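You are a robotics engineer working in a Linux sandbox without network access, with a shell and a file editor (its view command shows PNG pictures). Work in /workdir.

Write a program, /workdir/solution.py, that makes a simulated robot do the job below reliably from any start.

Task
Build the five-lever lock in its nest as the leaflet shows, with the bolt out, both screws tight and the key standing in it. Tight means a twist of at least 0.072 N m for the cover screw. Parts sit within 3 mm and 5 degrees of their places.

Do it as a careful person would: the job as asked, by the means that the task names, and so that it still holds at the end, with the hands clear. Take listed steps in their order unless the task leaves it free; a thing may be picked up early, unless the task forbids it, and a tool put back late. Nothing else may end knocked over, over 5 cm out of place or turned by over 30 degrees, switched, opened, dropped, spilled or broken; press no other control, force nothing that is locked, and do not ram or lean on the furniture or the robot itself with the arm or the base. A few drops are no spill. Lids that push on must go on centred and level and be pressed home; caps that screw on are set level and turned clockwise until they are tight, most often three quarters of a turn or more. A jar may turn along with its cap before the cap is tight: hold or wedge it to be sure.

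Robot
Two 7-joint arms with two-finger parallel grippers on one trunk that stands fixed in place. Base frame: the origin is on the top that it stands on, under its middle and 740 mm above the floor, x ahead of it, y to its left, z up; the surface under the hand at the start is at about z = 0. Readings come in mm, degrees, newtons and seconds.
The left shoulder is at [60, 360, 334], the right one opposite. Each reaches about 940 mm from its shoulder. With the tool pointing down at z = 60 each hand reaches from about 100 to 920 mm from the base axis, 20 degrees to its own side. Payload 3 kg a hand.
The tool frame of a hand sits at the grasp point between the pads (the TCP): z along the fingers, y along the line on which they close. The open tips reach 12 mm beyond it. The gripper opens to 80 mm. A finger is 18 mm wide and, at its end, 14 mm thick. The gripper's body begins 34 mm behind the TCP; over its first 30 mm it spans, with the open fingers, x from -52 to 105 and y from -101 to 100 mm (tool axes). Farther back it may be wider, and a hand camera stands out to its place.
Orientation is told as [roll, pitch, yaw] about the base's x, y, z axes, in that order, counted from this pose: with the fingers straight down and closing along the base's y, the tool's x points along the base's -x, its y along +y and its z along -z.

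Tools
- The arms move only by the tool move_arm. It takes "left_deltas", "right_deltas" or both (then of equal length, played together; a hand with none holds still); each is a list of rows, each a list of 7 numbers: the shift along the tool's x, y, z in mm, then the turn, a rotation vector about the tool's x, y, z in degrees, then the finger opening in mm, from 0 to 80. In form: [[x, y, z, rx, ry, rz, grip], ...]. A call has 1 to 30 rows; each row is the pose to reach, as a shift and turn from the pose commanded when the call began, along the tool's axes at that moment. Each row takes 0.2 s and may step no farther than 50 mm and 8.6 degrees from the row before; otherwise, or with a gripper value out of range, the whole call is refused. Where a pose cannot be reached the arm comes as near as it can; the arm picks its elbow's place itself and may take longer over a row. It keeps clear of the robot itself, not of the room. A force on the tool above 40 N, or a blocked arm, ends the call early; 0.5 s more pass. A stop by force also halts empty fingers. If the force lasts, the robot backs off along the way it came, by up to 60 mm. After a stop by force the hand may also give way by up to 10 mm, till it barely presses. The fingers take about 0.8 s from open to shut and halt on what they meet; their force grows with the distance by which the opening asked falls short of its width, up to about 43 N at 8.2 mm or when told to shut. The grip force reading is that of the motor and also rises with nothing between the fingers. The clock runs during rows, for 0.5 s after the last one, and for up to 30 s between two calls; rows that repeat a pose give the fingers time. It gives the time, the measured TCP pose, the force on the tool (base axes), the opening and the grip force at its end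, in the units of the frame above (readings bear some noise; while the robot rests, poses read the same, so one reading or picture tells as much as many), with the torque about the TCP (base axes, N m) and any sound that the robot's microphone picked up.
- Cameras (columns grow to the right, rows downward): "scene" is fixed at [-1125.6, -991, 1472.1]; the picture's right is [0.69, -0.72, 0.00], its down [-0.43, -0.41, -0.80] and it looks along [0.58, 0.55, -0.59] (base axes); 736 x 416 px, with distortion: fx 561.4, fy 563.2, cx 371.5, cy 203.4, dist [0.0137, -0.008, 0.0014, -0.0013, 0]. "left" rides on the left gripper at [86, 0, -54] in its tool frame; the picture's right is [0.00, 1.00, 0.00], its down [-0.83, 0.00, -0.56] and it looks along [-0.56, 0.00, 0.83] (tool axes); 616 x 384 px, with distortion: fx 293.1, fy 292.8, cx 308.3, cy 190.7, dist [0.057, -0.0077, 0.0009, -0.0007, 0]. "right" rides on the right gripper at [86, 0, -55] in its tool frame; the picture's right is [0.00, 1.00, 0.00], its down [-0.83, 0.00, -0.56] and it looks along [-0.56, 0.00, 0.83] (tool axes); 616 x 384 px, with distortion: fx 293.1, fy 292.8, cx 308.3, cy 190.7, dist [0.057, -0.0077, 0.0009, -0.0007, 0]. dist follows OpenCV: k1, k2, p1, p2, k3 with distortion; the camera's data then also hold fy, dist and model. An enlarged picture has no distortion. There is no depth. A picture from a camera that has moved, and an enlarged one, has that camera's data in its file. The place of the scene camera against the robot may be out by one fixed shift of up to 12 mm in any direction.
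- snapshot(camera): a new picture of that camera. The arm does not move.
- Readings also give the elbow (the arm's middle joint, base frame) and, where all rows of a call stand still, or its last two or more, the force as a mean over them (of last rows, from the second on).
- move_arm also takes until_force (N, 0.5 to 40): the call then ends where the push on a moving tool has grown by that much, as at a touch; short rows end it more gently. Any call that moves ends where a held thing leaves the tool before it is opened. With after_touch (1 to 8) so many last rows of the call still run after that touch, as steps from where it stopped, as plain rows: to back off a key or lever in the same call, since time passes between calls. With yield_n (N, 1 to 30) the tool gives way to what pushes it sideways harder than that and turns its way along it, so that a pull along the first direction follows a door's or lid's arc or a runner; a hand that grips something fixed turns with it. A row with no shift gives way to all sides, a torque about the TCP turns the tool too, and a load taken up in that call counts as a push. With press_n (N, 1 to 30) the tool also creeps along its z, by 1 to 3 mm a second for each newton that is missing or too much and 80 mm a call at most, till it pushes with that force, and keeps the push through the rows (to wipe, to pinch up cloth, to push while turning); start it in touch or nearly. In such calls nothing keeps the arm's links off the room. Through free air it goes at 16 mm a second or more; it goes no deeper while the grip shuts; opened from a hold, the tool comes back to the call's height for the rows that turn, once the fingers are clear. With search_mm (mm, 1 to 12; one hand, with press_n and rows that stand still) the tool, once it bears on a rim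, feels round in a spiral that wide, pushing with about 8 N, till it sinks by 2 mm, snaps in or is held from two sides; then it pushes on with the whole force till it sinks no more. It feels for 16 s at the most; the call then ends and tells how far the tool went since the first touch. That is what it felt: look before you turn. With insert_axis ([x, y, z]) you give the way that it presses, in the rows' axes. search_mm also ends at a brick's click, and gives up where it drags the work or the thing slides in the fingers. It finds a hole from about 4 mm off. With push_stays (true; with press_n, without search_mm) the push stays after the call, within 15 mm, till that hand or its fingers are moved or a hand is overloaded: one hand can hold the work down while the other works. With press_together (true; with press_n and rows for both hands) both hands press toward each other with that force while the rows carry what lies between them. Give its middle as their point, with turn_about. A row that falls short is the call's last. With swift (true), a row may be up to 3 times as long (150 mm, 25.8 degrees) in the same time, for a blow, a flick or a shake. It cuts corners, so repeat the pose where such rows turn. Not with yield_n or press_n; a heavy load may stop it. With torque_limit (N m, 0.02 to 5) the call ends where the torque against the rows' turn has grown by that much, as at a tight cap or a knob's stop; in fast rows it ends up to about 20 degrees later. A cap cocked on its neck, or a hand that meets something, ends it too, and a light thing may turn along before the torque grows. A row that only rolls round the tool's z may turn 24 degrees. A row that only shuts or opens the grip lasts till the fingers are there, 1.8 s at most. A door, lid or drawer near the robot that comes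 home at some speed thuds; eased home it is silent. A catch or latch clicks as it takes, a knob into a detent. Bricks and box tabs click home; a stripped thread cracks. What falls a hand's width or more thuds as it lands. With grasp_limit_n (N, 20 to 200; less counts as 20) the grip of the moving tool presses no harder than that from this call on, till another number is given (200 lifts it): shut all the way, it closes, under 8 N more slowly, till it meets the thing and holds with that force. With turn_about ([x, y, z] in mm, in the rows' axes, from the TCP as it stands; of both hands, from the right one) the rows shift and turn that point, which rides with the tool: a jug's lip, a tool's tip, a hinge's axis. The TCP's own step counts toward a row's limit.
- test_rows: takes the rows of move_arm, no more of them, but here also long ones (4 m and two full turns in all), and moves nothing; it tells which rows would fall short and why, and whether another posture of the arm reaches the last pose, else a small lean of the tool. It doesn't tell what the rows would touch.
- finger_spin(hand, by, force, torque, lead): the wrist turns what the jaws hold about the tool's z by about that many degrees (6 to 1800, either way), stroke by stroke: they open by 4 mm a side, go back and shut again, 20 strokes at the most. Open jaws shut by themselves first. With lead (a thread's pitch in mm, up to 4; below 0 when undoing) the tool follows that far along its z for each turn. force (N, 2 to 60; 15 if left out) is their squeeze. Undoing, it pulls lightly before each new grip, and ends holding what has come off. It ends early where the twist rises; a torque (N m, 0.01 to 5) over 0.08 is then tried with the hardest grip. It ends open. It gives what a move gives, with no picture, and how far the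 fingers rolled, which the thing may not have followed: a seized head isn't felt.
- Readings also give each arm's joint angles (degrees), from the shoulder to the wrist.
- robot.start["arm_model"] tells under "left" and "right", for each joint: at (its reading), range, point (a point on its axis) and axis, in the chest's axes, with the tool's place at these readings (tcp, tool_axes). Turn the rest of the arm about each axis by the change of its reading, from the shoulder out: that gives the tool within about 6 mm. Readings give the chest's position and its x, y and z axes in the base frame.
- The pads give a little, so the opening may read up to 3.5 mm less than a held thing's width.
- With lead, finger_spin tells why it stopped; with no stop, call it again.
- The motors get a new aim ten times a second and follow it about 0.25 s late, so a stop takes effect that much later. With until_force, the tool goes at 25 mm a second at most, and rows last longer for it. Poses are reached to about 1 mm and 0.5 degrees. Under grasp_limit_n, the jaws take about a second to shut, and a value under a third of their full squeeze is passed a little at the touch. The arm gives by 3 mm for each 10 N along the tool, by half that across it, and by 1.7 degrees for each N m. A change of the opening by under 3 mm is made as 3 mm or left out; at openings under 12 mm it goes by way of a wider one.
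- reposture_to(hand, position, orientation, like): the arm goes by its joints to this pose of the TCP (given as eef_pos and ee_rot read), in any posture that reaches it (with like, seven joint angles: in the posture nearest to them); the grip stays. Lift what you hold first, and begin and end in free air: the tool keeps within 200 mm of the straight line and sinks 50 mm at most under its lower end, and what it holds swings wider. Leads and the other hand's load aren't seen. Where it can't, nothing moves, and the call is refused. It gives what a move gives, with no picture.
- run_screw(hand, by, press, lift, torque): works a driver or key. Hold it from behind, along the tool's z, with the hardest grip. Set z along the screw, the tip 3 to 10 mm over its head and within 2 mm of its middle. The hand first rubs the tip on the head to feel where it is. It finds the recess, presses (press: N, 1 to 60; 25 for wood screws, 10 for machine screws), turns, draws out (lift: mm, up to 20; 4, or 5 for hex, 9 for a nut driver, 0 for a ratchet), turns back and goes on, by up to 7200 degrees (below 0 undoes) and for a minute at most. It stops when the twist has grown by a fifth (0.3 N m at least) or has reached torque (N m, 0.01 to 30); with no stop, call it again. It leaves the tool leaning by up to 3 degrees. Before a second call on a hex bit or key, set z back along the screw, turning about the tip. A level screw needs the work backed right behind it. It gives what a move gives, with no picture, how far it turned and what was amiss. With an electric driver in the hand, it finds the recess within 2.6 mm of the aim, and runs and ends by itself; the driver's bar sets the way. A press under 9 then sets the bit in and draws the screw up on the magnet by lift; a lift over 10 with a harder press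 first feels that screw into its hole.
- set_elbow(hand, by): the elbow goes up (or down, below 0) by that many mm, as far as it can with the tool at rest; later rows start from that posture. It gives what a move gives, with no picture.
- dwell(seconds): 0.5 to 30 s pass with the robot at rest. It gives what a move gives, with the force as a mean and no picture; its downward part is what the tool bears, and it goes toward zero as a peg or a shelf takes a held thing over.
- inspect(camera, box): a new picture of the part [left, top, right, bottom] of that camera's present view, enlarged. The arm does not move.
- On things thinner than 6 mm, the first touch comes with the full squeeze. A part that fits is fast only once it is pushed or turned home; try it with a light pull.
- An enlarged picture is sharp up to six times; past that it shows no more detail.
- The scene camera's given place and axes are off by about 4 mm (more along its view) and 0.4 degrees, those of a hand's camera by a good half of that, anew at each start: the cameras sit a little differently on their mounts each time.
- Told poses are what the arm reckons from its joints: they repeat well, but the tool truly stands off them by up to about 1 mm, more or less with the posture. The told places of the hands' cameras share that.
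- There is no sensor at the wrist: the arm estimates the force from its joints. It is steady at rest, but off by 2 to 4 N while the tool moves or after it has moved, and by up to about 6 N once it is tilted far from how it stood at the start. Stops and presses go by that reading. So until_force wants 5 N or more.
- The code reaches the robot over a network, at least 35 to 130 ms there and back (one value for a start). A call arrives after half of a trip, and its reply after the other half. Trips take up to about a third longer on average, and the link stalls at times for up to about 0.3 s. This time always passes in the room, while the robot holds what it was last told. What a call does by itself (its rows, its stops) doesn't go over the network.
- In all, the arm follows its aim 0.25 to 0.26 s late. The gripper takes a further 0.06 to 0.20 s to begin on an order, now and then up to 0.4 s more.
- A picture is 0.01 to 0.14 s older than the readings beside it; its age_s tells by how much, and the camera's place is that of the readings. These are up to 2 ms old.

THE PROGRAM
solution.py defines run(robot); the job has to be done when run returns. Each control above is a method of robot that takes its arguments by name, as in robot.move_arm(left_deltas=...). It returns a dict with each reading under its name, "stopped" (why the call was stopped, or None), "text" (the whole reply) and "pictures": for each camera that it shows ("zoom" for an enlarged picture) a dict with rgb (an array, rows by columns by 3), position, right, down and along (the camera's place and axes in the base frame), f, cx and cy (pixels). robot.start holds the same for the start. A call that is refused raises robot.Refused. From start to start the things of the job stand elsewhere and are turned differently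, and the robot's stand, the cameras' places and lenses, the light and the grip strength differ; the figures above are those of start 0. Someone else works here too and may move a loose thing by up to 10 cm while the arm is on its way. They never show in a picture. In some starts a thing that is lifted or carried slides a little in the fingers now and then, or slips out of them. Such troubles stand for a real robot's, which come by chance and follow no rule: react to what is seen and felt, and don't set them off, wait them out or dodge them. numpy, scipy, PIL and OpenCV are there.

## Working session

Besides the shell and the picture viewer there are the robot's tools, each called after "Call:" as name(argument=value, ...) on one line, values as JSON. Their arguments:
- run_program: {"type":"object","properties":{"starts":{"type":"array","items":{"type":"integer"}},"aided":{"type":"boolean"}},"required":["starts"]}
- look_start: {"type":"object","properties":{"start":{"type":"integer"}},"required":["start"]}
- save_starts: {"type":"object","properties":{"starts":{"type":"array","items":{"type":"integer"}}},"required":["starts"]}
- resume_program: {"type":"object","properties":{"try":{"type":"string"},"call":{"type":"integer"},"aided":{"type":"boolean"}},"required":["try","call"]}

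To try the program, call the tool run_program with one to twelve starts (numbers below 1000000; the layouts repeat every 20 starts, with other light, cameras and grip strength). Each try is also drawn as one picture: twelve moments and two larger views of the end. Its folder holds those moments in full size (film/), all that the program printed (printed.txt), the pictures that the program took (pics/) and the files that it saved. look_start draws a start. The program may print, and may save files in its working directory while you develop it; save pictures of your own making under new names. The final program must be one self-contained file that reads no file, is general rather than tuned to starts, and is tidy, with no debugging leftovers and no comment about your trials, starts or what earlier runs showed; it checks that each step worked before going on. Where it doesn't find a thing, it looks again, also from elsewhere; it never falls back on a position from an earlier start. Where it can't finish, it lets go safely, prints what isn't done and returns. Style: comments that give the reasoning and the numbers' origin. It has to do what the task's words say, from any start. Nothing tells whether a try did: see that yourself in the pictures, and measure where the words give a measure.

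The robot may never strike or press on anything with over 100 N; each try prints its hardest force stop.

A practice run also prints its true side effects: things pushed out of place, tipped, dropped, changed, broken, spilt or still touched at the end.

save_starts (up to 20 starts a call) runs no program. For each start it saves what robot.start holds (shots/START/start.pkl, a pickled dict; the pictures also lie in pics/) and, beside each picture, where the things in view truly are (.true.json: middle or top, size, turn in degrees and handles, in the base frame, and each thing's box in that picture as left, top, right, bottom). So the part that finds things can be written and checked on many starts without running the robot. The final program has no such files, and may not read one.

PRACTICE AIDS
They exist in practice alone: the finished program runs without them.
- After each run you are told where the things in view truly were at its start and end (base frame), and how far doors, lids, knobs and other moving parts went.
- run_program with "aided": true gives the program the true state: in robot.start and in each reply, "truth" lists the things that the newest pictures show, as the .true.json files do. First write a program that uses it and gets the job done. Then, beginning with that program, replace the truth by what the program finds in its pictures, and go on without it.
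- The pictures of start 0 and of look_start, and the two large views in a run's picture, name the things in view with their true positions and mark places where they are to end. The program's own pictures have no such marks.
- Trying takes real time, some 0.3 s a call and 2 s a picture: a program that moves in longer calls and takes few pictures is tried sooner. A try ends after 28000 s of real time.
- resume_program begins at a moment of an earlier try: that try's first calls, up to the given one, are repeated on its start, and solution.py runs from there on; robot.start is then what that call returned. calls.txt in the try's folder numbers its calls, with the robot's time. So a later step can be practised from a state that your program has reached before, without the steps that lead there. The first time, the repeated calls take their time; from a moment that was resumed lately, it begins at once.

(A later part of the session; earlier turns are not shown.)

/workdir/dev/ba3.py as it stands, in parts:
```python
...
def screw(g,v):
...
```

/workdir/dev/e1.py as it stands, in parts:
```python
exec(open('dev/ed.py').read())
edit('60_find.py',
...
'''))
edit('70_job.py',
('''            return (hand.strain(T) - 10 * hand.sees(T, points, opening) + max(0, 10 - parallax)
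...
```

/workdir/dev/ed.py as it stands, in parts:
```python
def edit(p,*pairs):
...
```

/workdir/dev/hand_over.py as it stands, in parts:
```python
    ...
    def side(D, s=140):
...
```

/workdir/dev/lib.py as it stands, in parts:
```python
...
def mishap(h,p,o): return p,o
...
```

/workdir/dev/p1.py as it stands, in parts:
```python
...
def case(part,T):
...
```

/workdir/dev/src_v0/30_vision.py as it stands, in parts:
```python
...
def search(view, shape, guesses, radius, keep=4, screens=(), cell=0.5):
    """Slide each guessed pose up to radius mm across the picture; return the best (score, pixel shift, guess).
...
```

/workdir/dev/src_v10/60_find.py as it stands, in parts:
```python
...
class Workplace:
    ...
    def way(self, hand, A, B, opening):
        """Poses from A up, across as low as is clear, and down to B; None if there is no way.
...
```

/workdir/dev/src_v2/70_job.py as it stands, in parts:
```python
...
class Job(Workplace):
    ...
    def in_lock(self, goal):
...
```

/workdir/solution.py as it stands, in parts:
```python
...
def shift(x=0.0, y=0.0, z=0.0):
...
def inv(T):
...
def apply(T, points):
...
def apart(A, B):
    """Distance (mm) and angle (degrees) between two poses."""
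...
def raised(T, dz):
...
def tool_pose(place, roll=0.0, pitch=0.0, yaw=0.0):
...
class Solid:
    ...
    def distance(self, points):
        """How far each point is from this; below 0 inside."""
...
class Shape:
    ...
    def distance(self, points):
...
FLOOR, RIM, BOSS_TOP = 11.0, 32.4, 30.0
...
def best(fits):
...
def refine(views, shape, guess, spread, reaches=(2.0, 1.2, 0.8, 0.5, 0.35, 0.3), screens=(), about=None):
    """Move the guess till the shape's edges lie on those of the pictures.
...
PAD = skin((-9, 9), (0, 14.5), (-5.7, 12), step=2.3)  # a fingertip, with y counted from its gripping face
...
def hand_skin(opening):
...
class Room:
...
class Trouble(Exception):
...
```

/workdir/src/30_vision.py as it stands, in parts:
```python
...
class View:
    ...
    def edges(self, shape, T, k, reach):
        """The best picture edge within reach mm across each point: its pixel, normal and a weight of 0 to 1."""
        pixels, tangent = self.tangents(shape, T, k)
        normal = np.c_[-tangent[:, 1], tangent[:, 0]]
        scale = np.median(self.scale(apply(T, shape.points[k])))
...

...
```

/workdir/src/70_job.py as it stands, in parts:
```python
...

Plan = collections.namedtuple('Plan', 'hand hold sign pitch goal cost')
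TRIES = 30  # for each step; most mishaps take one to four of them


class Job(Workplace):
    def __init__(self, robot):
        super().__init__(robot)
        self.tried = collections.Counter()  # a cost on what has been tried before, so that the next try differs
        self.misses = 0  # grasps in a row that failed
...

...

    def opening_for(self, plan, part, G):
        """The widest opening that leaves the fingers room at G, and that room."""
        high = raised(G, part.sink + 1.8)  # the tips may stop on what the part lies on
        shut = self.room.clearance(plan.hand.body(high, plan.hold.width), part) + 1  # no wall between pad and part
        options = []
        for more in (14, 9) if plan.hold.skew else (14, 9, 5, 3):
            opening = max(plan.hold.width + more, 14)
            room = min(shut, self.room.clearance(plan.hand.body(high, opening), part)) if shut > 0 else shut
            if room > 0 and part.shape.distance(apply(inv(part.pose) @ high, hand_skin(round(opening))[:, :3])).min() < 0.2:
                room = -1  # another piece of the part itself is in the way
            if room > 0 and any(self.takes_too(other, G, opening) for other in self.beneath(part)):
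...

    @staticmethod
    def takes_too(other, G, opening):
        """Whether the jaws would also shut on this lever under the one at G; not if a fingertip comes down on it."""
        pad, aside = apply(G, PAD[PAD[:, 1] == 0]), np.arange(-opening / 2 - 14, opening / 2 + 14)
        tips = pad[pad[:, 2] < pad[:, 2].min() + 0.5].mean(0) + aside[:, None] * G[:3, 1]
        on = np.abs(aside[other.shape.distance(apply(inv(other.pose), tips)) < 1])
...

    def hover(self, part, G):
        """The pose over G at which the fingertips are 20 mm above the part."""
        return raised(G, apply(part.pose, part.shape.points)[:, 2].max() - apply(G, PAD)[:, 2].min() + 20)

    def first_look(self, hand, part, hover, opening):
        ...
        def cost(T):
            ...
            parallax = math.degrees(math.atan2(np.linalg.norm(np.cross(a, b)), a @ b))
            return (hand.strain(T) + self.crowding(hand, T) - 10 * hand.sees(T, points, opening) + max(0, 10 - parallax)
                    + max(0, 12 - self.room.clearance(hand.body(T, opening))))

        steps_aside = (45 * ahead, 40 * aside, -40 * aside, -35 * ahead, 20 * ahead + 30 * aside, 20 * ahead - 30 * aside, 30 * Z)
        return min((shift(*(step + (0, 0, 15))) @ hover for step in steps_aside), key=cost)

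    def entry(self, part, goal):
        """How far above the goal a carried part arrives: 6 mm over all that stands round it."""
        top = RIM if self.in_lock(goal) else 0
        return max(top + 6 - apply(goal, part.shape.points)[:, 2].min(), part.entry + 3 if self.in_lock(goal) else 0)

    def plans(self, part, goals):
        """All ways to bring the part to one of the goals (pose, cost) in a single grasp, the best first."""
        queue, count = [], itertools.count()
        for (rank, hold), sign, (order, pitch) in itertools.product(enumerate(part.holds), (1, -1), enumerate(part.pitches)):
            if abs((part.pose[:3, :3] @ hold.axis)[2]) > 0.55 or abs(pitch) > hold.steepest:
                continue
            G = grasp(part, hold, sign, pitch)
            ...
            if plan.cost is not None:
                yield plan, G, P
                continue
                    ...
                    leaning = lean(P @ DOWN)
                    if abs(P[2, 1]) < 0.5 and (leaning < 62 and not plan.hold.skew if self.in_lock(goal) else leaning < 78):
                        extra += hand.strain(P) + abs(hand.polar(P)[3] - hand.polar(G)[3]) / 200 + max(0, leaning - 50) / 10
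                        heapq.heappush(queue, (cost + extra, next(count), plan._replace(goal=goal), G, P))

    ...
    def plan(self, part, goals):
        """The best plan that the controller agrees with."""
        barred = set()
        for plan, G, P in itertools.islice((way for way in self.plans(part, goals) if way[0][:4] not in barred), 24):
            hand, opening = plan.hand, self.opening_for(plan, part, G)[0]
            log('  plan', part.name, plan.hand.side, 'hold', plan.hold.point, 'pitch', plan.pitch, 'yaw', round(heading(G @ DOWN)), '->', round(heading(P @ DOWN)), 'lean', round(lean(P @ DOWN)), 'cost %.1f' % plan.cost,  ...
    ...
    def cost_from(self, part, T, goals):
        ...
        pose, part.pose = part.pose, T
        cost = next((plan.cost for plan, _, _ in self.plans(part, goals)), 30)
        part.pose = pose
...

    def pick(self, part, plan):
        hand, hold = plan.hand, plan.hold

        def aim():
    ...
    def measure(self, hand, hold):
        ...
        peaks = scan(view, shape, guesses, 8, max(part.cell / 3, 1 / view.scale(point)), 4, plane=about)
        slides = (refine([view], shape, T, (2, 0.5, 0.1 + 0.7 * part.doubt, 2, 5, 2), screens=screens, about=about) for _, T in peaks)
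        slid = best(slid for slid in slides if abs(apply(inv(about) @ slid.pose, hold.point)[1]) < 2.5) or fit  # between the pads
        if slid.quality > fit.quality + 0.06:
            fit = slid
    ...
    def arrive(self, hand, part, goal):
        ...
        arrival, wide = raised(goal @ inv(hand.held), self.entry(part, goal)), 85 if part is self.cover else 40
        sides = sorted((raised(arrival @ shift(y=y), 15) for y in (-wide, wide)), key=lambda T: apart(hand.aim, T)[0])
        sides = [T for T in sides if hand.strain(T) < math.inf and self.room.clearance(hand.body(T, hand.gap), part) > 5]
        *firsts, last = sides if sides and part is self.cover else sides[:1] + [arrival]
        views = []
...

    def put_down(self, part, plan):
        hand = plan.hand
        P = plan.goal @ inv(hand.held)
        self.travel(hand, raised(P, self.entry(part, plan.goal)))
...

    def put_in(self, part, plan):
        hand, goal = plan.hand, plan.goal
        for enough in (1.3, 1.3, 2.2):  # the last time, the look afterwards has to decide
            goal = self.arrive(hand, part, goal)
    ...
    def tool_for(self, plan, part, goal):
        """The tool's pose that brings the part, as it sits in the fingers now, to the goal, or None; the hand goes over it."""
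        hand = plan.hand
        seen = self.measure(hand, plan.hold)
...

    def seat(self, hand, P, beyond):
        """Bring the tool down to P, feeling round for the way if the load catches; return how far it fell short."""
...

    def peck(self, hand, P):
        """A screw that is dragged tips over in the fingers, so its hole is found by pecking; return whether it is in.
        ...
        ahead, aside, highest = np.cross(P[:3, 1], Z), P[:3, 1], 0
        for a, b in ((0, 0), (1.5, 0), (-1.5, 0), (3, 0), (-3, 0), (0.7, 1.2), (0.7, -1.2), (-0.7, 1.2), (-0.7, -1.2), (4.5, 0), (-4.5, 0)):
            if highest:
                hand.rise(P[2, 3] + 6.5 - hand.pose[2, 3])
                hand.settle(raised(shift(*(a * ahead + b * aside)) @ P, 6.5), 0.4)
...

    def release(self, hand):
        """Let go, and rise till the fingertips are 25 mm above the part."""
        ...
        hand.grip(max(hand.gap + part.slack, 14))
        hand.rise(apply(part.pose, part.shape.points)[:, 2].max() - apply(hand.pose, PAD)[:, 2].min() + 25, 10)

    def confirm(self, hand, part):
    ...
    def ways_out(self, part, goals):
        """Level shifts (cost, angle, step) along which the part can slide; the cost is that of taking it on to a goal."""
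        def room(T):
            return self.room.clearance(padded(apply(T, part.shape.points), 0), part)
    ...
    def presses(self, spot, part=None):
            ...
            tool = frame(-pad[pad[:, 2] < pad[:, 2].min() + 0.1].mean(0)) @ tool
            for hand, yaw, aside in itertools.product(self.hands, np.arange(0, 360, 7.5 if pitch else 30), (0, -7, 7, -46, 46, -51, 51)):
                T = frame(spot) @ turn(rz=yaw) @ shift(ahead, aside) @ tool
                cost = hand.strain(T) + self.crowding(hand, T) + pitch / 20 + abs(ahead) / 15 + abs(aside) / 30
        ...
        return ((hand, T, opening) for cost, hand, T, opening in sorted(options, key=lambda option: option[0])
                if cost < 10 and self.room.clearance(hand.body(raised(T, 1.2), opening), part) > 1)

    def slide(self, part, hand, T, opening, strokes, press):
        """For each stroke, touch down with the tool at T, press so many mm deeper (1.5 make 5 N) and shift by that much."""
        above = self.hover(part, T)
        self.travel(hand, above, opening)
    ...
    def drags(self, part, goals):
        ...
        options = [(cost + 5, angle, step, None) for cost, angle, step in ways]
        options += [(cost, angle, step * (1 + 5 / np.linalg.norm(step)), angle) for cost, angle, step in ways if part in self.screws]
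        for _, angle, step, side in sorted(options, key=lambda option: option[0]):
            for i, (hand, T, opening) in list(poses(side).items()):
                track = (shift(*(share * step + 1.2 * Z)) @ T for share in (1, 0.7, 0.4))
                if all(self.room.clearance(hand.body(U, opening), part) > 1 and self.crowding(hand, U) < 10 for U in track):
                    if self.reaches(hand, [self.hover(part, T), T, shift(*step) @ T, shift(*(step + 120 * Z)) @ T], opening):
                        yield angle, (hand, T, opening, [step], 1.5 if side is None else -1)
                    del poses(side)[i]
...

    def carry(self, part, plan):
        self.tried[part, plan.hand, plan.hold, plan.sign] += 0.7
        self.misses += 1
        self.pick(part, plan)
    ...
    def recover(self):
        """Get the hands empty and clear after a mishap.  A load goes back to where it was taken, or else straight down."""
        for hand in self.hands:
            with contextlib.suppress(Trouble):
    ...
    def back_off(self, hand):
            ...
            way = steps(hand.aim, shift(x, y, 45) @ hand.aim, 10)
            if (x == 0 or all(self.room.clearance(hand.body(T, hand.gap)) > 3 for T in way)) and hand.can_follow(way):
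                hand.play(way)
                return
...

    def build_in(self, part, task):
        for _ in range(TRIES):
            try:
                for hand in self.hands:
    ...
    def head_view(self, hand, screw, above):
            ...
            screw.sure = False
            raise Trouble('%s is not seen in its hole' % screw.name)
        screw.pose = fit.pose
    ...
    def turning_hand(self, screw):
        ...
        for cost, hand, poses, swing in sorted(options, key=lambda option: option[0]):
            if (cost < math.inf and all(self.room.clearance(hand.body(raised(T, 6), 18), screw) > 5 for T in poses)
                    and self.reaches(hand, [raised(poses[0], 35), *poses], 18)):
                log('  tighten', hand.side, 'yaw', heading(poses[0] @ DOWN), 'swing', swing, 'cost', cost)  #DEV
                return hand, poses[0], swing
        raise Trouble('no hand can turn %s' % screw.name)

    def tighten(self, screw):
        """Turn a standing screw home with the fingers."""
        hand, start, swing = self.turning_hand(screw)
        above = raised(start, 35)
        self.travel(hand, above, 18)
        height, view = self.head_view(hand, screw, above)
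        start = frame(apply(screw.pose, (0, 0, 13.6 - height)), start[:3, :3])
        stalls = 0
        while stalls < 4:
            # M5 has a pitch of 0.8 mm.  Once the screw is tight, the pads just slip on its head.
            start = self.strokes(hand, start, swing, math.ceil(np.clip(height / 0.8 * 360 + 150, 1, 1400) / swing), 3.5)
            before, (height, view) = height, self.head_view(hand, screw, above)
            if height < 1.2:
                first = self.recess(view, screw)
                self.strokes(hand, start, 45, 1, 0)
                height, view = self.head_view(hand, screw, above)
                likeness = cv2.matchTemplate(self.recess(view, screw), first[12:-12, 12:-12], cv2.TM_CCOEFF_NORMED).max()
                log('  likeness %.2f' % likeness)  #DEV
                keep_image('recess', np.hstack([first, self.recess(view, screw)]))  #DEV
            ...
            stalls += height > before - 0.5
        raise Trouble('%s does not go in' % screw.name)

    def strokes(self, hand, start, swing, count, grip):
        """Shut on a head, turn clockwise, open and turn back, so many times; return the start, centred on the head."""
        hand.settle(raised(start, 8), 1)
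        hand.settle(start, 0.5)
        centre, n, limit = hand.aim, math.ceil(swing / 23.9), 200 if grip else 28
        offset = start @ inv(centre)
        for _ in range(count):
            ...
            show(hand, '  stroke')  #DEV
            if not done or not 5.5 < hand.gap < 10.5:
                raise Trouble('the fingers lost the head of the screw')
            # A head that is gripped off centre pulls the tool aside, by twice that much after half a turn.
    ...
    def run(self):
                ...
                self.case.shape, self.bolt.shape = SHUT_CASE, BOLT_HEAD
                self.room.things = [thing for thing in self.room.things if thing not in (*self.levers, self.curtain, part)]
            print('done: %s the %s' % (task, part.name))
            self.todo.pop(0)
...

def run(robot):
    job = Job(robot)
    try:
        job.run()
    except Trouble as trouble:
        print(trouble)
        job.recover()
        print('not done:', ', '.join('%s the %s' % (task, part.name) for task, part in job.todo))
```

```bash
cd /workdir; python3 - <<'EOF'
exec(open('dev/ed.py').read())
edit('70_job.py',
('''Plan = collections.namedtuple('Plan', 'hand hold sign pitch goal cost')
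''','''# One grasp: sign tells which pad takes which side of the hold, pitch how far the tool leans.
Plan = collections.namedtuple('Plan', 'hand hold sign pitch goal cost')
'''),
("""        high = raised(G, part.sink + 1.8)  # the tips may stop on what the part lies on
""","""        high = raised(G, part.sink + 1.8)  # the tips may stop on what the part lies on
        beside = inv(part.pose) @ high
"""),
("""            if room > 0 and part.shape.distance(apply(inv(part.pose) @ high, hand_skin(round(opening))[:, :3])).min() < 0.2:
""","""            if room > 0 and part.shape.distance(apply(beside, hand_skin(round(opening))[:, :3])).min() < 0.2:
"""),
("""        return raised(G, apply(part.pose, part.shape.points)[:, 2].max() - apply(G, PAD)[:, 2].min() + 20)
""","""        return raised(G, part.top() - apply(G, PAD)[:, 2].min() + 20)
"""),
("""    def hover(self, part, G):
""","""    @staticmethod
    def hover(part, G):
"""),
("""            return (hand.strain(T) + self.crowding(hand, T) - 10 * hand.sees(T, points, opening) + max(0, 10 - parallax)
                    + max(0, 12 - self.room.clearance(hand.body(T, opening))))

        steps_aside = (45 * ahead, 40 * aside, -40 * aside, -35 * ahead, 20 * ahead + 30 * aside, 20 * ahead - 30 * aside, 30 * Z)
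        return min((shift(*(step + (0, 0, 15))) @ hover for step in steps_aside), key=cost)
""","""            return (hand.strain(T) + self.crowding(hand, T) - 10 * hand.sees(T, points, opening)
                    + max(0, 10 - parallax) + max(0, 12 - self.room.clearance(hand.body(T, opening))))

        ways = (45, 0, 15), (0, 40, 15), (0, -40, 15), (-35, 0, 15), (20, 30, 15), (20, -30, 15), (0, 0, 45)
        return min((shift(*(a * ahead + b * aside + c * Z)) @ hover for a, b, c in ways), key=cost)
"""),
("""        top = RIM if self.in_lock(goal) else 0
        return max(top + 6 - apply(goal, part.shape.points)[:, 2].min(), part.entry + 3 if self.in_lock(goal) else 0)
""","""        top, least = (RIM, part.entry + 3) if self.in_lock(goal) else (0, 0)
        return max(top + 6 - part.bottom(goal), least)
"""),
("""        for (rank, hold), sign, (order, pitch) in itertools.product(enumerate(part.holds), (1, -1), enumerate(part.pitches)):
""","""        grasps = itertools.product(enumerate(part.holds), (1, -1), enumerate(part.pitches))
        for (rank, hold), sign, (order, pitch) in grasps:
"""),
("""                    if abs(P[2, 1]) < 0.5 and (leaning < 62 and not plan.hold.skew if self.in_lock(goal) else leaning < 78):
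                        extra += hand.strain(P) + abs(hand.polar(P)[3] - hand.polar(G)[3]) / 200 + max(0, leaning - 50) / 10
""","""                    allowed = leaning < 62 and not plan.hold.skew if self.in_lock(goal) else leaning < 78
                    if allowed and abs(P[2, 1]) < 0.5:
                        twist = abs(hand.polar(P)[3] - hand.polar(G)[3])
                        extra += hand.strain(P) + twist / 200 + max(0, leaning - 50) / 10
"""),
('''        """All ways to bring the part to one of the goals (pose, cost) in a single grasp, the best first."""
''','''        """All ways to bring the part to one of the goals (pose, cost) in a single grasp, the best first.

        Each comes with the tool's poses G, where it grasps, and P, where it puts the part down.
        """
'''),
("""        slides = (refine([view], shape, T, (2, 0.5, 0.1 + 0.7 * part.doubt, 2, 5, 2), screens=screens, about=about) for _, T in peaks)
        slid = best(slid for slid in slides if abs(apply(inv(about) @ slid.pose, hold.point)[1]) < 2.5) or fit  # between the pads
""","""        spread = 2, 0.5, 0.1 + 0.7 * part.doubt, 2, 5, 2
        slides = (refine([view], shape, T, spread, screens=screens, about=about) for _, T in peaks)
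        # However it has slid, it is still between the pads.
        slid = best(slid for slid in slides if abs(apply(inv(about) @ slid.pose, hold.point)[1]) < 2.5) or fit
"""),
("""        sides = sorted((raised(arrival @ shift(y=y), 15) for y in (-wide, wide)), key=lambda T: apart(hand.aim, T)[0])
        sides = [T for T in sides if hand.strain(T) < math.inf and self.room.clearance(hand.body(T, hand.gap), part) > 5]
""","""        sides = sorted((raised(arrival @ shift(y=y), 15) for y in (-wide, wide)), key=lambda T: apart(hand.aim, T)[0])
        sides = [T for T in sides if hand.strain(T) < math.inf and self.has_room(hand, [T], hand.gap, 5, part)]
"""),
('''        """The tool's pose that brings the part, as it sits in the fingers now, to the goal, or None; the hand goes over it."""
''','''        """Go over the tool's pose that brings the part, as it sits in the fingers now, to the goal.

        Returns that pose, or None if the part has slid so far that there is none.
        """
'''),
("""        for a, b in ((0, 0), (1.5, 0), (-1.5, 0), (3, 0), (-3, 0), (0.7, 1.2), (0.7, -1.2), (-0.7, 1.2), (-0.7, -1.2), (4.5, 0), (-4.5, 0)):
""","""        for a, b in ((0, 0), (1.5, 0), (-1.5, 0), (3, 0), (-3, 0),
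                     (0.7, 1.2), (0.7, -1.2), (-0.7, 1.2), (-0.7, -1.2), (4.5, 0), (-4.5, 0)):
"""),
("""        hand.rise(apply(part.pose, part.shape.points)[:, 2].max() - apply(hand.pose, PAD)[:, 2].min() + 25, 10)
""","""        hand.rise(part.top() - apply(hand.pose, PAD)[:, 2].min() + 25, 10)
"""),
('''        """Level shifts (cost, angle, step) along which the part can slide; the cost is that of taking it on to a goal."""
''','''        """Level shifts (cost, angle, step) that the part can slide; the cost is that of taking it on to a goal."""
'''),
("""            for hand, yaw, aside in itertools.product(self.hands, np.arange(0, 360, 7.5 if pitch else 30), (0, -7, 7, -46, 46, -51, 51)):
""","""            yaws = np.arange(0, 360, 7.5 if pitch else 30)
            for hand, yaw, aside in itertools.product(self.hands, yaws, (0, -7, 7, -46, 46, -51, 51)):
"""),
("""                if cost < 10 and self.room.clearance(hand.body(raised(T, 1.2), opening), part) > 1)
""","""                if cost < 10 and self.has_room(hand, [raised(T, 1.2)], opening, 1, part))
"""),
('''        """For each stroke, touch down with the tool at T, press so many mm deeper (1.5 make 5 N) and shift by that much."""
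''','''        """For each stroke, touch down with the tool at T, press so many mm deeper (1.5 make 5 N), and make it."""
'''),
("""        options += [(cost, angle, step * (1 + 5 / np.linalg.norm(step)), angle) for cost, angle, step in ways if part in self.screws]
""","""        if part in self.screws:  # the finger starts some 5 mm behind it
            options += [(cost, angle, step * (1 + 5 / np.linalg.norm(step)), angle) for cost, angle, step in ways]
"""),
("""                track = (shift(*(share * step + 1.2 * Z)) @ T for share in (1, 0.7, 0.4))
                if all(self.room.clearance(hand.body(U, opening), part) > 1 and self.crowding(hand, U) < 10 for U in track):
                    if self.reaches(hand, [self.hover(part, T), T, shift(*step) @ T, shift(*(step + 120 * Z)) @ T], opening):
""","""                track = [shift(*(share * step + 1.2 * Z)) @ T for share in (1, 0.7, 0.4)]
                if self.has_room(hand, track, opening, 1, part) and all(self.crowding(hand, U) < 10 for U in track):
                    end = shift(*step) @ T
                    if self.reaches(hand, [self.hover(part, T), T, end, raised(end, 120)], opening):
"""),
('''        """Get the hands empty and clear after a mishap.  A load goes back to where it was taken, or else straight down."""
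''','''        """Get the hands empty and clear after a mishap.  A load goes back to where it was, or else straight down."""
'''),
("""            if (x == 0 or all(self.room.clearance(hand.body(T, hand.gap)) > 3 for T in way)) and hand.can_follow(way):
""","""            if (x == 0 or self.has_room(hand, way, hand.gap, 3)) and hand.can_follow(way):
"""),
("""        options = []
        for hand, yaw, swing in itertools.product(self.hands, range(-180, 180, 15), (167, 119, 71)):
            # The fingertips stay 1.6 mm above the cover, and so have 1.4 mm of the seated head's side.
            poses = [tool_pose(apply(self.case.pose @ screw.hole, (0, 0, 13.6)), yaw=yaw - a) for a in np.linspace(0, swing, 6)]
""","""        place, options = apply(self.case.pose @ screw.hole, (0, 0, ON_HEAD)), []
        for hand, yaw, swing in itertools.product(self.hands, range(-180, 180, 15), (167, 119, 71)):  # 7, 5 or 3 rows
            poses = [tool_pose(place, yaw=yaw - a) for a in np.linspace(0, swing, 6)]
"""),
("""            if (cost < math.inf and all(self.room.clearance(hand.body(raised(T, 6), 18), screw) > 5 for T in poses)
""","""            if (cost < math.inf and self.has_room(hand, [raised(T, 6) for T in poses], 18, 5, screw)
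"""),
("""(0, 0, 13.6 - height)""","""(0, 0, ON_HEAD - height)"""),
("""TRIES = 30  # for each step; most mishaps take one to four of them
""","""TRIES = 30  # for each step; it takes several to find a lost part, drag it clear and turn it over
ON_HEAD = 13.6  # the TCP over the cover: the fingertips are 1.6 mm above it and have 1.4 mm of a seated head's side
"""),
("""                first = self.recess(view, screw)
                self.strokes(hand, start, 45, 1, 0)
                height, view = self.head_view(hand, screw, above)
                likeness = cv2.matchTemplate(self.recess(view, screw), first[12:-12, 12:-12], cv2.TM_CCOEFF_NORMED).max()
""","""                # The test: had the head followed a turn of 45 degrees, its cross would look quite different.
                first = self.recess(view, screw)
                self.strokes(hand, start, 45, 1, testing=True)
                height, view = self.head_view(hand, screw, above)
                cross = first[12:-12, 12:-12]
                likeness = cv2.matchTemplate(self.recess(view, screw), cross, cv2.TM_CCOEFF_NORMED).max()
"""),
('''        """Turn a standing screw home with the fingers."""
''','''        """Turn a standing screw home with the fingers.

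        The pads slip on the head at about 0.006 N m for each N of grip, and the grip is 21 N or more.  So a
        seated head that stays put under them bears well over the 0.072 N m that is asked.
        """
'''),
("""            # M5 has a pitch of 0.8 mm.  Once the screw is tight, the pads just slip on its head.
            start = self.strokes(hand, start, swing, math.ceil(np.clip(height / 0.8 * 360 + 150, 1, 1400) / swing), 3.5)
""","""            # M5 has a pitch of 0.8 mm.  A few degrees too many do no harm, since the pads then just slip.
            start = self.strokes(hand, start, swing, math.ceil(np.clip(height / 0.8 * 360 + 150, 1, 1400) / swing))
"""),
('''    def strokes(self, hand, start, swing, count, grip):
        """Shut on a head, turn clockwise, open and turn back, so many times; return the start, centred on the head."""
''','''    @staticmethod
    def strokes(hand, start, swing, count, testing=False):
        """Shut on a head, turn clockwise, open and turn back, so many times; return the start, centred on the head."""
        grip, limit = (0, 28) if testing else (3.5, 200)  # the opening that is asked for, and the squeeze's limit
'''),
("""        centre, n, limit = hand.aim, math.ceil(swing / 23.9), 200 if grip else 28
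""","""        centre, n = hand.aim, math.ceil(swing / 23.9)  # a row that only rolls may turn by 24 degrees
"""),
("""            if not done or not 5.5 < hand.gap < 10.5:
""","""            if not done or not 5.5 < hand.gap < 10.5:  # the head is 9.2 mm wide, and the pads give by up to 3.5
"""),
("""                self.room.things = [thing for thing in self.room.things if thing not in (*self.levers, self.curtain, part)]
""","""                for thing in (*self.levers, self.curtain, self.cover):
                    self.room.things.remove(thing)
"""),
("raise Trouble('%s is not seen in its hole' % screw.name)","raise Trouble('the %s is not seen in its hole' % screw.name)"),
("raise Trouble('no hand can turn %s' % screw.name)","raise Trouble('no hand can turn the %s' % screw.name)"),
("raise Trouble('%s does not go in' % screw.name)","raise Trouble('the %s does not go in' % screw.name)"),
('''    def pick(self, part, plan):
''','''    def pick(self, part, plan):
        """Measure the part from two sides, since it may have been moved meanwhile, then grasp and lift it."""
'''),
('''    def put_down(self, part, plan):
''','''    def put_down(self, part, plan):
        """Set the part on the bench."""
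'''),
('''    def put_in(self, part, plan):
''','''    def put_in(self, part, plan):
        """Lower the part into its place in the lock; where it catches, measure again and start anew."""
'''),
('''    def carry(self, part, plan):
''','''    def carry(self, part, plan):
        """One grasp from beginning to end."""
'''),
('''    def build_in(self, part, task):
''','''    def build_in(self, part, task):
        """Work at a step till the part is seen in its place, and tight if that is the task."""
'''),
('''class Job(Workplace):
''','''class Job(Workplace):
    """The leaflet's steps, and how the parts are moved for them."""

'''),
('''def run(robot):
    job = Job(robot)
    try:
        job.run()
    except Trouble as trouble:
        print(trouble)
        job.recover()
''','''def run(robot):
    job = Job(robot)
    try:
        job.run()
    except Trouble as trouble:
        print(trouble)
        job.recover()
'''))
EOF
cat > dev/final.sh <<'EOF'
#!/bin/bash
# final build: the sources without their #DEV lines
cd /workdir; cat src/[1-7]*.py | grep -v '#DEV$' > solution.py; python3 -m py_compile solution.py; python3 dev/lint.py solution.py
EOF
cat > dev/lint.py <<'EOF'
import ast,sys,re,builtins,symtable
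src=open(sys.argv[1]).read(); tree=ast.parse(src)
for i,l in enumerate(src.split('\n'),1):
    if len(l)>120: print('long',i,len(l))
    if l!=l.rstrip(): print('trailing',i)
if re.search(r'\n{4,}',src): print('blank lines')
for m in re.finditer(r'[^\n]\n\n?(?=(def|class|@) ?)',src):
    prev=src[:m.start()+1].split('\n')[-1]
    if not prev.startswith('@') and not prev.startswith('# ---'): print('spacing',src[:m.start()].count('\n')+1)
words=re.findall(r'\w+',re.sub(r'#.*','',src))
import collections; C=collections.Counter(words)
defined=set()
for n in ast.walk(tree):
    if isinstance(n,(ast.FunctionDef,ast.ClassDef)) and C[n.name]<2 and not n.name.startswith('__'): print('unused def',n.name)
    if isinstance(n,ast.Attribute) and isinstance(n.ctx,ast.Store) and C[n.attr]<2: print('unused attr',n.attr)
    if isinstance(n,ast.FunctionDef):
        loads={x.id for x in ast.walk(n) if isinstance(x,ast.Name) and isinstance(x.ctx,ast.Load)}
        stores={x.id for x in ast.walk(n) if isinstance(x,ast.Name) and isinstance(x.ctx,ast.Store)}|{a.arg for a in n.args.args}
        u=stores-loads-{'_'}
        if u: print('unused in',n.name,u)
top=symtable.symtable(src,'x','exec'); G={s.get_name() for s in top.get_symbols() if s.is_assigned() or s.is_imported() or s.is_namespace()}
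for g in G:
    if C[g]<2: print('unused global',g)
def walk(t):
    for s in t.get_symbols():
        if s.is_global() and s.is_referenced() and s.get_name() not in G and not hasattr(builtins,s.get_name()): print('UNDEFINED',s.get_name(),'in',t.get_name())
    for c in t.get_children(): walk(c)
walk(top)
print(len(src.split('\n')),'lines')
EOF
chmod +x dev/final.sh; dev/final.sh; grep -n -i -E "trial|earlier run|start [0-9]|runs? [0-9]|layout|DEV|debug|practice" solution.py
```

```text
unused in agreement {'pixels'}
unused in matches {'view', 'T', 'self'}
unused in nearest_goal {'T', 'self'}
unused in tidied {'self'}
unused in __init__ {'self'}
unused in __init__ {'self'}
unused in tidied {'self'}
unused in __init__ {'self'}
unused in likeness {'self'}
unused in fit {'self'}
unused in nearest_goal {'self'}
unused in tidied {'self'}
unused in is_home {'self'}
unused in plan {'P'}
unused in seat {'self'}
unused in peck {'self'}
unused in release {'self'}
UNDEFINED self in top
2533 lines
```

```bash
cd /workdir; python3 - <<'EOF'
exec(open('dev/ed.py').read())
edit('30_vision.py',("""        pixels, tangent = self.tangents(shape, T, k)
        found,""","""        _, tangent = self.tangents(shape, T, k)
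        found,"""))
edit('70_job.py',
("""        for plan, G, P in itertools.islice((way for way in self.plans(part, goals) if way[0][:4] not in barred), 24):
""","""        for plan, G in itertools.islice((way for way in self.plans(part, goals) if way[0][:4] not in barred), 24):
            P = plan.goal @ inv(part.pose) @ G  #DEV
"""),
("        barred = set()\n","        barred = set()  # grasps that are out of reach, whatever the goal\n"),
("yield plan, G, P","yield plan, G"),
("for plan, _, _ in self.plans(part, goals)","for plan, _ in self.plans(part, goals)"),
("        Each comes with the tool's poses G, where it grasps, and P, where it puts the part down.\n","        Each comes with the tool's pose G at the grasp; P is its pose at the goal.\n"),
("    def seat(self, hand, P, beyond):","    @staticmethod\n    def seat(hand, P, beyond):"),
("    def peck(self, hand, P):","    @staticmethod\n    def peck(hand, P):"),
("    def release(self, hand):","    @staticmethod\n    def release(hand):"))
EOF
grep -n "plans(" dev/*.py | head; dev/final.sh | grep -v "{'self'}"; dev/mk.sh
```

```text
dev/p1.py:4:    for plan,G,P in job.plans(part,goals):
dev/p11.py:7:      for plan,G,P in itertools.islice(job.plans(p,goals),3):
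dev/p3.py:4:    for plan,G,P in itertools.islice(job.plans(part,goals),n):
dev/p5.py:8:        for plan,G,P in itertools.islice(job.plans(part,gs),3): print(plan.hand.side,plan.hold.point,plan.hold.skew,plan.pitch,'%.1f'%plan.cost)
dev/p8.py:5:        print('  ',[(plan.hand.side,plan.hold.skew,plan.hold.width,plan.pitch,round(heading(G@DOWN)),round(plan.cost,1)) for plan,G,P in itertools.islice((w for i,w in enumerate(job.plans(part,gs)) if i%4==0),4)],'%.0f s'%(time.time()-t))
dev/p9.py:10:    p=next(job.plans(k,k.goals(job.case.pose)),None)
unused in matches {'self', 'T', 'view'}
unused in nearest_goal {'self', 'T'}
UNDEFINED self in top
2536 lines
```

Call:
run_program(starts=[221,226,230,233,236,237,239])

```text
start 221: the program ran to its end; ended at 948 s after 601 calls; force stops 0; side effects: none; picture: runs/067_start221/film.png
truly, at the start (base frame, mm): deadbolt middle [372.0, -292.0, 9.0], turned -58.0 degrees; red-dot lever middle [310.0, 298.0, 13.0], turned 2.0 degrees; green-dot lever middle [310.0, 467.0, 13.0], turned -3.0 degrees; white-dot lever middle [310.0, 241.0, 13.0], turned 1.0 degrees; blue-dot lever middle [310.0, 413.0, 13.0], turned -1.0 degrees; black-dot lever middle [310.0, 354.0, 13.0], turned 3.0 degrees; keyhole curtain middle [164.0, 197.0, 9.0], turned 74.0 degrees; lock cover middle [57.0, -175.0, 7.0], turned 55.0 degrees; lever key middle [266.0, -273.0, 41.0], turned -90.0 degrees; cover screw middle [235.0, -58.0, 3.0], turned -148.0 degrees; cover screw middle [377.0, -99.0, 4.0], turned -43.0 degrees; yellow screwdriver middle [446.0, -92.0, 15.0], turned -91.0 degrees; leaflet middle [552.0, 240.0, 133.0], turned -91.0 degrees; stock carton middle [650.0, -340.0, 45.0], turned -95.0 degrees; lock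 case middle [303.0, 98.0, 20.0], turned -90.0 degrees
truly, at the end (base frame, mm): deadbolt middle [315.0, 113.0, 20.0], turned -90.0 degrees; lock cover middle [304.0, 98.0, 37.0], turned -90.0 degrees; lever key middle [284.0, 97.0, 49.0], turned -91.0 degrees; cover screw middle [272.0, 145.0, 28.0], turned -120.0 degrees; cover screw middle [334.0, 51.0, 28.0], turned -51.0 degrees; lock case middle [303.0, 98.0, 20.0], turned -90.0 degrees; leaflet middle [552.0, 240.0, 133.0], turned -91.0 degrees; yellow screwdriver middle [446.0, -92.0, 15.0], turned -91.0 degrees
the cover slipped out of the fingers
the key does not look seated

start 226: the program ran to its end; ended at 971 s after 652 calls; force stops 0; side effects: none; picture: runs/067_start226/film.png
truly, at the start (base frame, mm): deadbolt middle [421.0, 88.0, 9.0], turned -145.0 degrees; red-dot lever middle [310.0, 248.0, 13.0], turned 2.0 degrees; green-dot lever middle [310.0, 417.0, 13.0], turned -3.0 degrees; white-dot lever middle [310.0, 191.0, 13.0], turned 1.0 degrees; blue-dot lever middle [310.0, 363.0, 13.0], turned -1.0 degrees; black-dot lever middle [310.0, 304.0, 13.0], turned 3.0 degrees; keyhole curtain middle [148.0, -11.0, 9.0], turned 159.0 degrees; lock cover middle [289.0, -139.0, 7.0], turned -173.0 degrees; lever key middle [266.0, -323.0, 41.0], turned -90.0 degrees; cover screw middle [319.0, -108.0, 6.0], turned -167.0 degrees; cover screw middle [211.0, -201.0, 3.0], turned -49.0 degrees; leaflet middle [606.0, 210.0, 133.0], turned -85.0 degrees; yellow screwdriver middle [466.0, -147.0, 15.0], turned -93.0 degrees; stock carton middle [650.0, -390.0, 45.0], turned -95.0 degrees
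truly, at the end (base frame, mm): deadbolt middle [315.0, 63.0, 20.0], turned -90.0 degrees; lock cover middle [303.0, 48.0, 37.0], turned -90.0 degrees; lever key middle [284.0, 48.0, 49.0], turned -89.0 degrees; lock case middle [303.0, 48.0, 20.0], turned -90.0 degrees; yellow screwdriver middle [466.0, -147.0, 15.0], turned -93.0 degrees; leaflet middle [606.0, 210.0, 133.0], turned -85.0 degrees; white box inner wall middle [353.0, -816.0, 2.0], turned to -0.0 degrees (shut 90.0, open 0.0); white box wall top middle [353.0, -845.0, 2.0], turned to -0.0 degrees (shut 90.0, open 0.0); white box front wall middle [353.0, -875.0, 2.0], turned to -0.0 degrees (shut 90.0, open 0.0); white box right front ear middle [240.0, -876.0, 2.0], turned to -0.0 degrees (shut 90.0, open 0.0); white box left front ear middle [466.0, -876.0, 2.0], turned to -0.0 degrees (shut 90.0, open 0.0)
truly, parts that move: white box inner wall turns from 90 (shut) to 0 (open) degrees: -0 at the start, -0 to -0 on the way, -0 at the end; white box wall top turns from 90 (shut) to 0 (open) degrees: -0 at the start, -0 to -0 on the way, -0 at the end; white box front wall turns from 90 (shut) to 0 (open) degrees: -0 at the start, -0 to -0 on the way, -0 at the end; white box right front ear turns from 90 (shut) to 0 (open) degrees: -0 at the start, -0 to -0 on the way, -0 at the end; white box left front ear turns from 90 (shut) to 0 (open) degrees: -0 at the start, -0 to -0 on the way, -0 at the end
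the cover does not look seated
the second screw is not where it was

start 230: the program ran to its end; ended at 679 s after 483 calls; force stops 0; side effects: none; picture: runs/067_start230/film.png
truly, at the start (base frame, mm): deadbolt middle [75.0, -178.0, 9.0], turned 107.0 degrees; red-dot lever middle [310.0, 198.0, 13.0], turned 2.0 degrees; green-dot lever middle [310.0, 367.0, 13.0], turned -3.0 degrees; white-dot lever middle [314.0, 140.0, 13.0], turned 4.0 degrees; blue-dot lever middle [310.0, 313.0, 13.0], turned -1.0 degrees; black-dot lever middle [316.0, 254.0, 13.0], turned 2.0 degrees; keyhole curtain middle [164.0, 49.0, 9.0], turned -102.0 degrees; lock cover middle [346.0, -204.0, 7.0], turned -86.0 degrees; lever key middle [266.0, -373.0, 41.0], turned -90.0 degrees; leaflet middle [533.0, 289.0, 133.0], turned -85.0 degrees; stock carton middle [650.0, -440.0, 45.0], turned -95.0 degrees; yellow screwdriver middle [470.0, -127.0, 15.0], turned -114.0 degrees; lock case middle [303.0, -2.0, 20.0], turned -90.0 degrees
truly, at the end (base frame, mm): deadbolt middle [315.0, 13.0, 20.0], turned -90.0 degrees; lock cover middle [304.0, -3.0, 37.0], turned -90.0 degrees; lever key middle [285.0, -3.0, 49.0], turned -89.0 degrees; lock case middle [303.0, -2.0, 20.0], turned -90.0 degrees; yellow screwdriver middle [470.0, -127.0, 15.0], turned -114.0 degrees; leaflet middle [533.0, 289.0, 133.0], turned -85.0 degrees; white box inner wall middle [353.0, -866.0, 2.0], turned to -0.0 degrees (shut 90.0, open 0.0); white box wall top middle [353.0, -895.0, 2.0], turned to -0.0 degrees (shut 90.0, open 0.0); brass padlock middle [303.0, -718.0, 9.0], turned -82.0 degrees; white box front wall middle [353.0, -925.0, 2.0], turned to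 -0.0 degrees (shut 90.0, open 0.0); key packet middle [413.0, -725.0, 9.0], turned -96.0 degrees; white box right front ear middle [240.0, -926.0, 2.0], turned to -0.0 degrees (shut 90.0, open 0.0)
truly, parts that move: white box right front ear turns from 90 (shut) to 0 (open) degrees: -0 at the start, -0 to -0 on the way, -0 at the end; white box inner wall turns from 90 (shut) to 0 (open) degrees: -0 at the start, -0 to -0 on the way, -0 at the end; white box front wall turns from 90 (shut) to 0 (open) degrees: -0 at the start, -0 to -0 on the way, -0 at the end; white box wall top turns from 90 (shut) to 0 (open) degrees: -0 at the start, -0 to -0 on the way, -0 at the end

start 233: the program ran to its end; ended at 946 s after 617 calls; force stops 0; side effects: none; picture: runs/067_start233/film.png
truly, at the start (base frame, mm): deadbolt middle [256.0, -80.0, 9.0], turned -105.0 degrees; red-dot lever middle [307.0, 299.0, 13.0], turned -1.0 degrees; green-dot lever middle [310.0, 468.0, 13.0], turned -3.0 degrees; white-dot lever middle [309.0, 238.0, 13.0], turned 7.0 degrees; blue-dot lever middle [310.0, 413.0, 13.0], turned -1.0 degrees; black-dot lever middle [310.0, 354.0, 13.0], turned 3.0 degrees; keyhole curtain middle [202.0, 200.0, 9.0], turned -86.0 degrees; lock cover middle [380.0, -62.0, 7.0], turned -81.0 degrees; cover screw middle [268.0, -34.0, 22.0], turned -61.0 degrees; leaflet middle [509.0, 328.0, 133.0], turned -88.0 degrees; yellow screwdriver middle [544.0, -65.0, 15.0], turned -66.0 degrees; stock carton middle [650.0, -340.0, 45.0], turned -95.0 degrees; lock case middle [303.0, 98.0, 20.0], turned -90.0 degrees
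truly, at the end (base frame, mm): deadbolt middle [315.0, 113.0, 20.0], turned -90.0 degrees; lock cover middle [303.0, 98.0, 37.0], turned -90.0 degrees; lever key middle [284.0, 97.0, 49.0], turned -91.0 degrees; cover screw middle [272.0, 145.0, 28.0], turned 179.0 degrees; cover screw middle [334.0, 51.0, 28.0], turned -66.0 degrees; lock case middle [303.0, 98.0, 20.0], turned -90.0 degrees; yellow screwdriver middle [544.0, -65.0, 15.0], turned -66.0 degrees; leaflet middle [509.0, 328.0, 133.0], turned -88.0 degrees; steel stool middle [200.0, 150.0, -415.0], turned 110.0 degrees
the red lever slipped out of the fingers
the fingers did not shut on the red lever

start 236: the program ran to its end; ended at 1429 s after 811 calls; force stops 0; side effects: none; picture: runs/067_start236/film.png
truly, at the start (base frame, mm): deadbolt middle [151.0, -233.0, 9.0], turned -26.0 degrees; red-dot lever middle [310.0, 248.0, 13.0], turned 2.0 degrees; green-dot lever middle [310.0, 418.0, 13.0], turned -3.0 degrees; white-dot lever middle [306.0, 191.0, 13.0], turned 2.0 degrees; blue-dot lever middle [310.0, 363.0, 13.0], turned -1.0 degrees; black-dot lever middle [310.0, 304.0, 13.0], turned 3.0 degrees; keyhole curtain middle [134.0, -56.0, 9.0], turned 47.0 degrees; lock cover middle [358.0, -233.0, 7.0], turned -61.0 degrees; lever key middle [266.0, -323.0, 41.0], turned -90.0 degrees; leaflet middle [576.0, 303.0, 133.0], turned -106.0 degrees; stock carton middle [650.0, -390.0, 45.0], turned -95.0 degrees; yellow screwdriver middle [511.0, -82.0, 15.0], turned -69.0 degrees
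truly, at the end (base frame, mm): deadbolt middle [316.0, 63.0, 20.0], turned -90.0 degrees; lock cover middle [304.0, 47.0, 37.0], turned -90.0 degrees; lever key middle [285.0, 47.0, 49.0], turned -93.0 degrees; cover screw middle [272.0, 95.0, 28.0], turned 63.0 degrees; cover screw middle [334.0, 1.0, 28.0], turned -55.0 degrees; lock case middle [303.0, 48.0, 20.0], turned -90.0 degrees; yellow screwdriver middle [511.0, -82.0, 15.0], turned -69.0 degrees; leaflet middle [576.0, 303.0, 133.0], turned -106.0 degrees; steel stool middle [200.0, 100.0, -415.0], turned 110.0 degrees
truly, parts that move: white box inner wall turns from 90 (shut) to 0 (open) degrees: -0 at the start, -0 to -0 on the way, -0 at the end; white box wall top turns from 90 (shut) to 0 (open) degrees: -0 at the start, -0 to -0 on the way, -0 at the end; white box front wall turns from 90 (shut) to 0 (open) degrees: -0 at the start, -0 to -0 on the way, -0 at the end; white box left front ear turns from 90 (shut) to 0 (open) degrees: -0 at the start, -0 to -0 on the way, -0 at the end
the left arm was stopped on its way
the key does not go into its place

start 237: the program ran to its end; ended at 1508 s after 853 calls; force stops 0; side effects: none; picture: runs/067_start237/film.png
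truly, at the start (base frame, mm): deadbolt middle [98.0, -94.0, 9.0], turned 158.0 degrees; red-dot lever middle [310.0, 148.0, 13.0], turned 2.0 degrees; green-dot lever middle [310.0, 317.0, 13.0], turned -3.0 degrees; white-dot lever middle [310.0, 91.0, 13.0], turned 1.0 degrees; blue-dot lever middle [310.0, 263.0, 13.0], turned -1.0 degrees; black-dot lever middle [310.0, 204.0, 13.0], turned 3.0 degrees; keyhole curtain middle [404.0, -71.0, 9.0], turned -91.0 degrees; lock cover middle [339.0, -337.0, 7.0], turned -78.0 degrees; lever key middle [266.0, -423.0, 41.0], turned -90.0 degrees; cover screw middle [186.0, -366.0, 3.0], turned -72.0 degrees; cover screw middle [193.0, -165.0, 4.0], turned 119.0 degrees; leaflet middle [594.0, 120.0, 133.0], turned -98.0 degrees; yellow screwdriver middle [461.0, -238.0, 15.0], turned -97.0 degrees; stock carton middle [650.0, -490.0, 45.0], turned -95.0 degrees; lock case middle [303.0, -52.0, 20.0], turned -90.0 degrees
truly, at the end (base frame, mm): deadbolt middle [315.0, -37.0, 20.0], turned -91.0 degrees; lock cover middle [303.0, -52.0, 37.0], turned -90.0 degrees; lever key middle [283.0, -53.0, 49.0], turned -91.0 degrees; cover screw middle [272.0, -5.0, 28.0], turned -6.0 degrees; cover screw middle [334.0, -99.0, 28.0], turned 139.0 degrees; lock case middle [303.0, -52.0, 20.0], turned -90.0 degrees; yellow screwdriver middle [461.0, -238.0, 15.0], turned -97.0 degrees; leaflet middle [594.0, 120.0, 133.0], turned -98.0 degrees
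the red lever is not where it was

start 239: the program ran to its end; ended at 761 s after 546 calls; force stops 1, the hardest at 40 N; side effects: none; picture: runs/067_start239/film.png
truly, at the start (base frame, mm): deadbolt middle [151.0, -52.0, 9.0], turned -168.0 degrees; red-dot lever middle [310.0, 248.0, 13.0], turned 2.0 degrees; green-dot lever middle [310.0, 417.0, 13.0], turned -3.0 degrees; white-dot lever middle [310.0, 191.0, 13.0], turned 1.0 degrees; blue-dot lever middle [310.0, 363.0, 13.0], turned -1.0 degrees; black-dot lever middle [310.0, 304.0, 13.0], turned 3.0 degrees; keyhole curtain middle [393.0, -121.0, 9.0], turned -17.0 degrees; lock cover middle [302.0, -130.0, 7.0], turned 70.0 degrees; lever key middle [266.0, -323.0, 41.0], turned -90.0 degrees; cover screw middle [301.0, -219.0, 3.0], turned -54.0 degrees; leaflet middle [563.0, 204.0, 133.0], turned -86.0 degrees; stock carton middle [650.0, -390.0, 45.0], turned -95.0 degrees; yellow screwdriver middle [510.0, -170.0, 15.0], turned -98.0 degrees
truly, at the end (base frame, mm): deadbolt middle [315.0, 63.0, 20.0], turned -90.0 degrees; lock cover middle [304.0, 47.0, 37.0], turned -90.0 degrees; lever key middle [284.0, 47.0, 49.0], turned -90.0 degrees; lock case middle [303.0, 48.0, 20.0], turned -90.0 degrees; leaflet middle [563.0, 204.0, 133.0], turned -86.0 degrees; yellow screwdriver middle [510.0, -170.0, 15.0], turned -98.0 degrees; white box inner wall middle [353.0, -816.0, 2.0], turned to -0.0 degrees (shut 90.0, open 0.0); white box wall top middle [353.0, -845.0, 2.0], turned to -0.0 degrees (shut 90.0, open 0.0); white box front wall middle [353.0, -875.0, 2.0], turned to -0.0 degrees (shut 90.0, open 0.0); white box right front ear middle [240.0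, -876.0, 2.0], turned to -0.0 degrees (shut 90.0, open 0.0); white box left front ear middle [466.0, -876.0, 2.0], turned to -0.0 degrees (shut 90.0, open 0.0)
truly, parts that move: white box inner wall turns from 90 (shut) to 0 (open) degrees: -0 at the start, -0 to -0 on the way, -0 at the end; white box front wall turns from 90 (shut) to 0 (open) degrees: -0 at the start, -0 to -0 on the way, -0 at the end; white box right front ear turns from 90 (shut) to 0 (open) degrees: -0 at the start, -0 to -0 on the way, -0 at the end; white box wall top turns from 90 (shut) to 0 (open) degrees: -0 at the start, -0 to -0 on the way, -0 at the end; white box left front ear turns from 90 (shut) to 0 (open) degrees: -0 at the start, -0 to -0 on the way, -0 at the end
```

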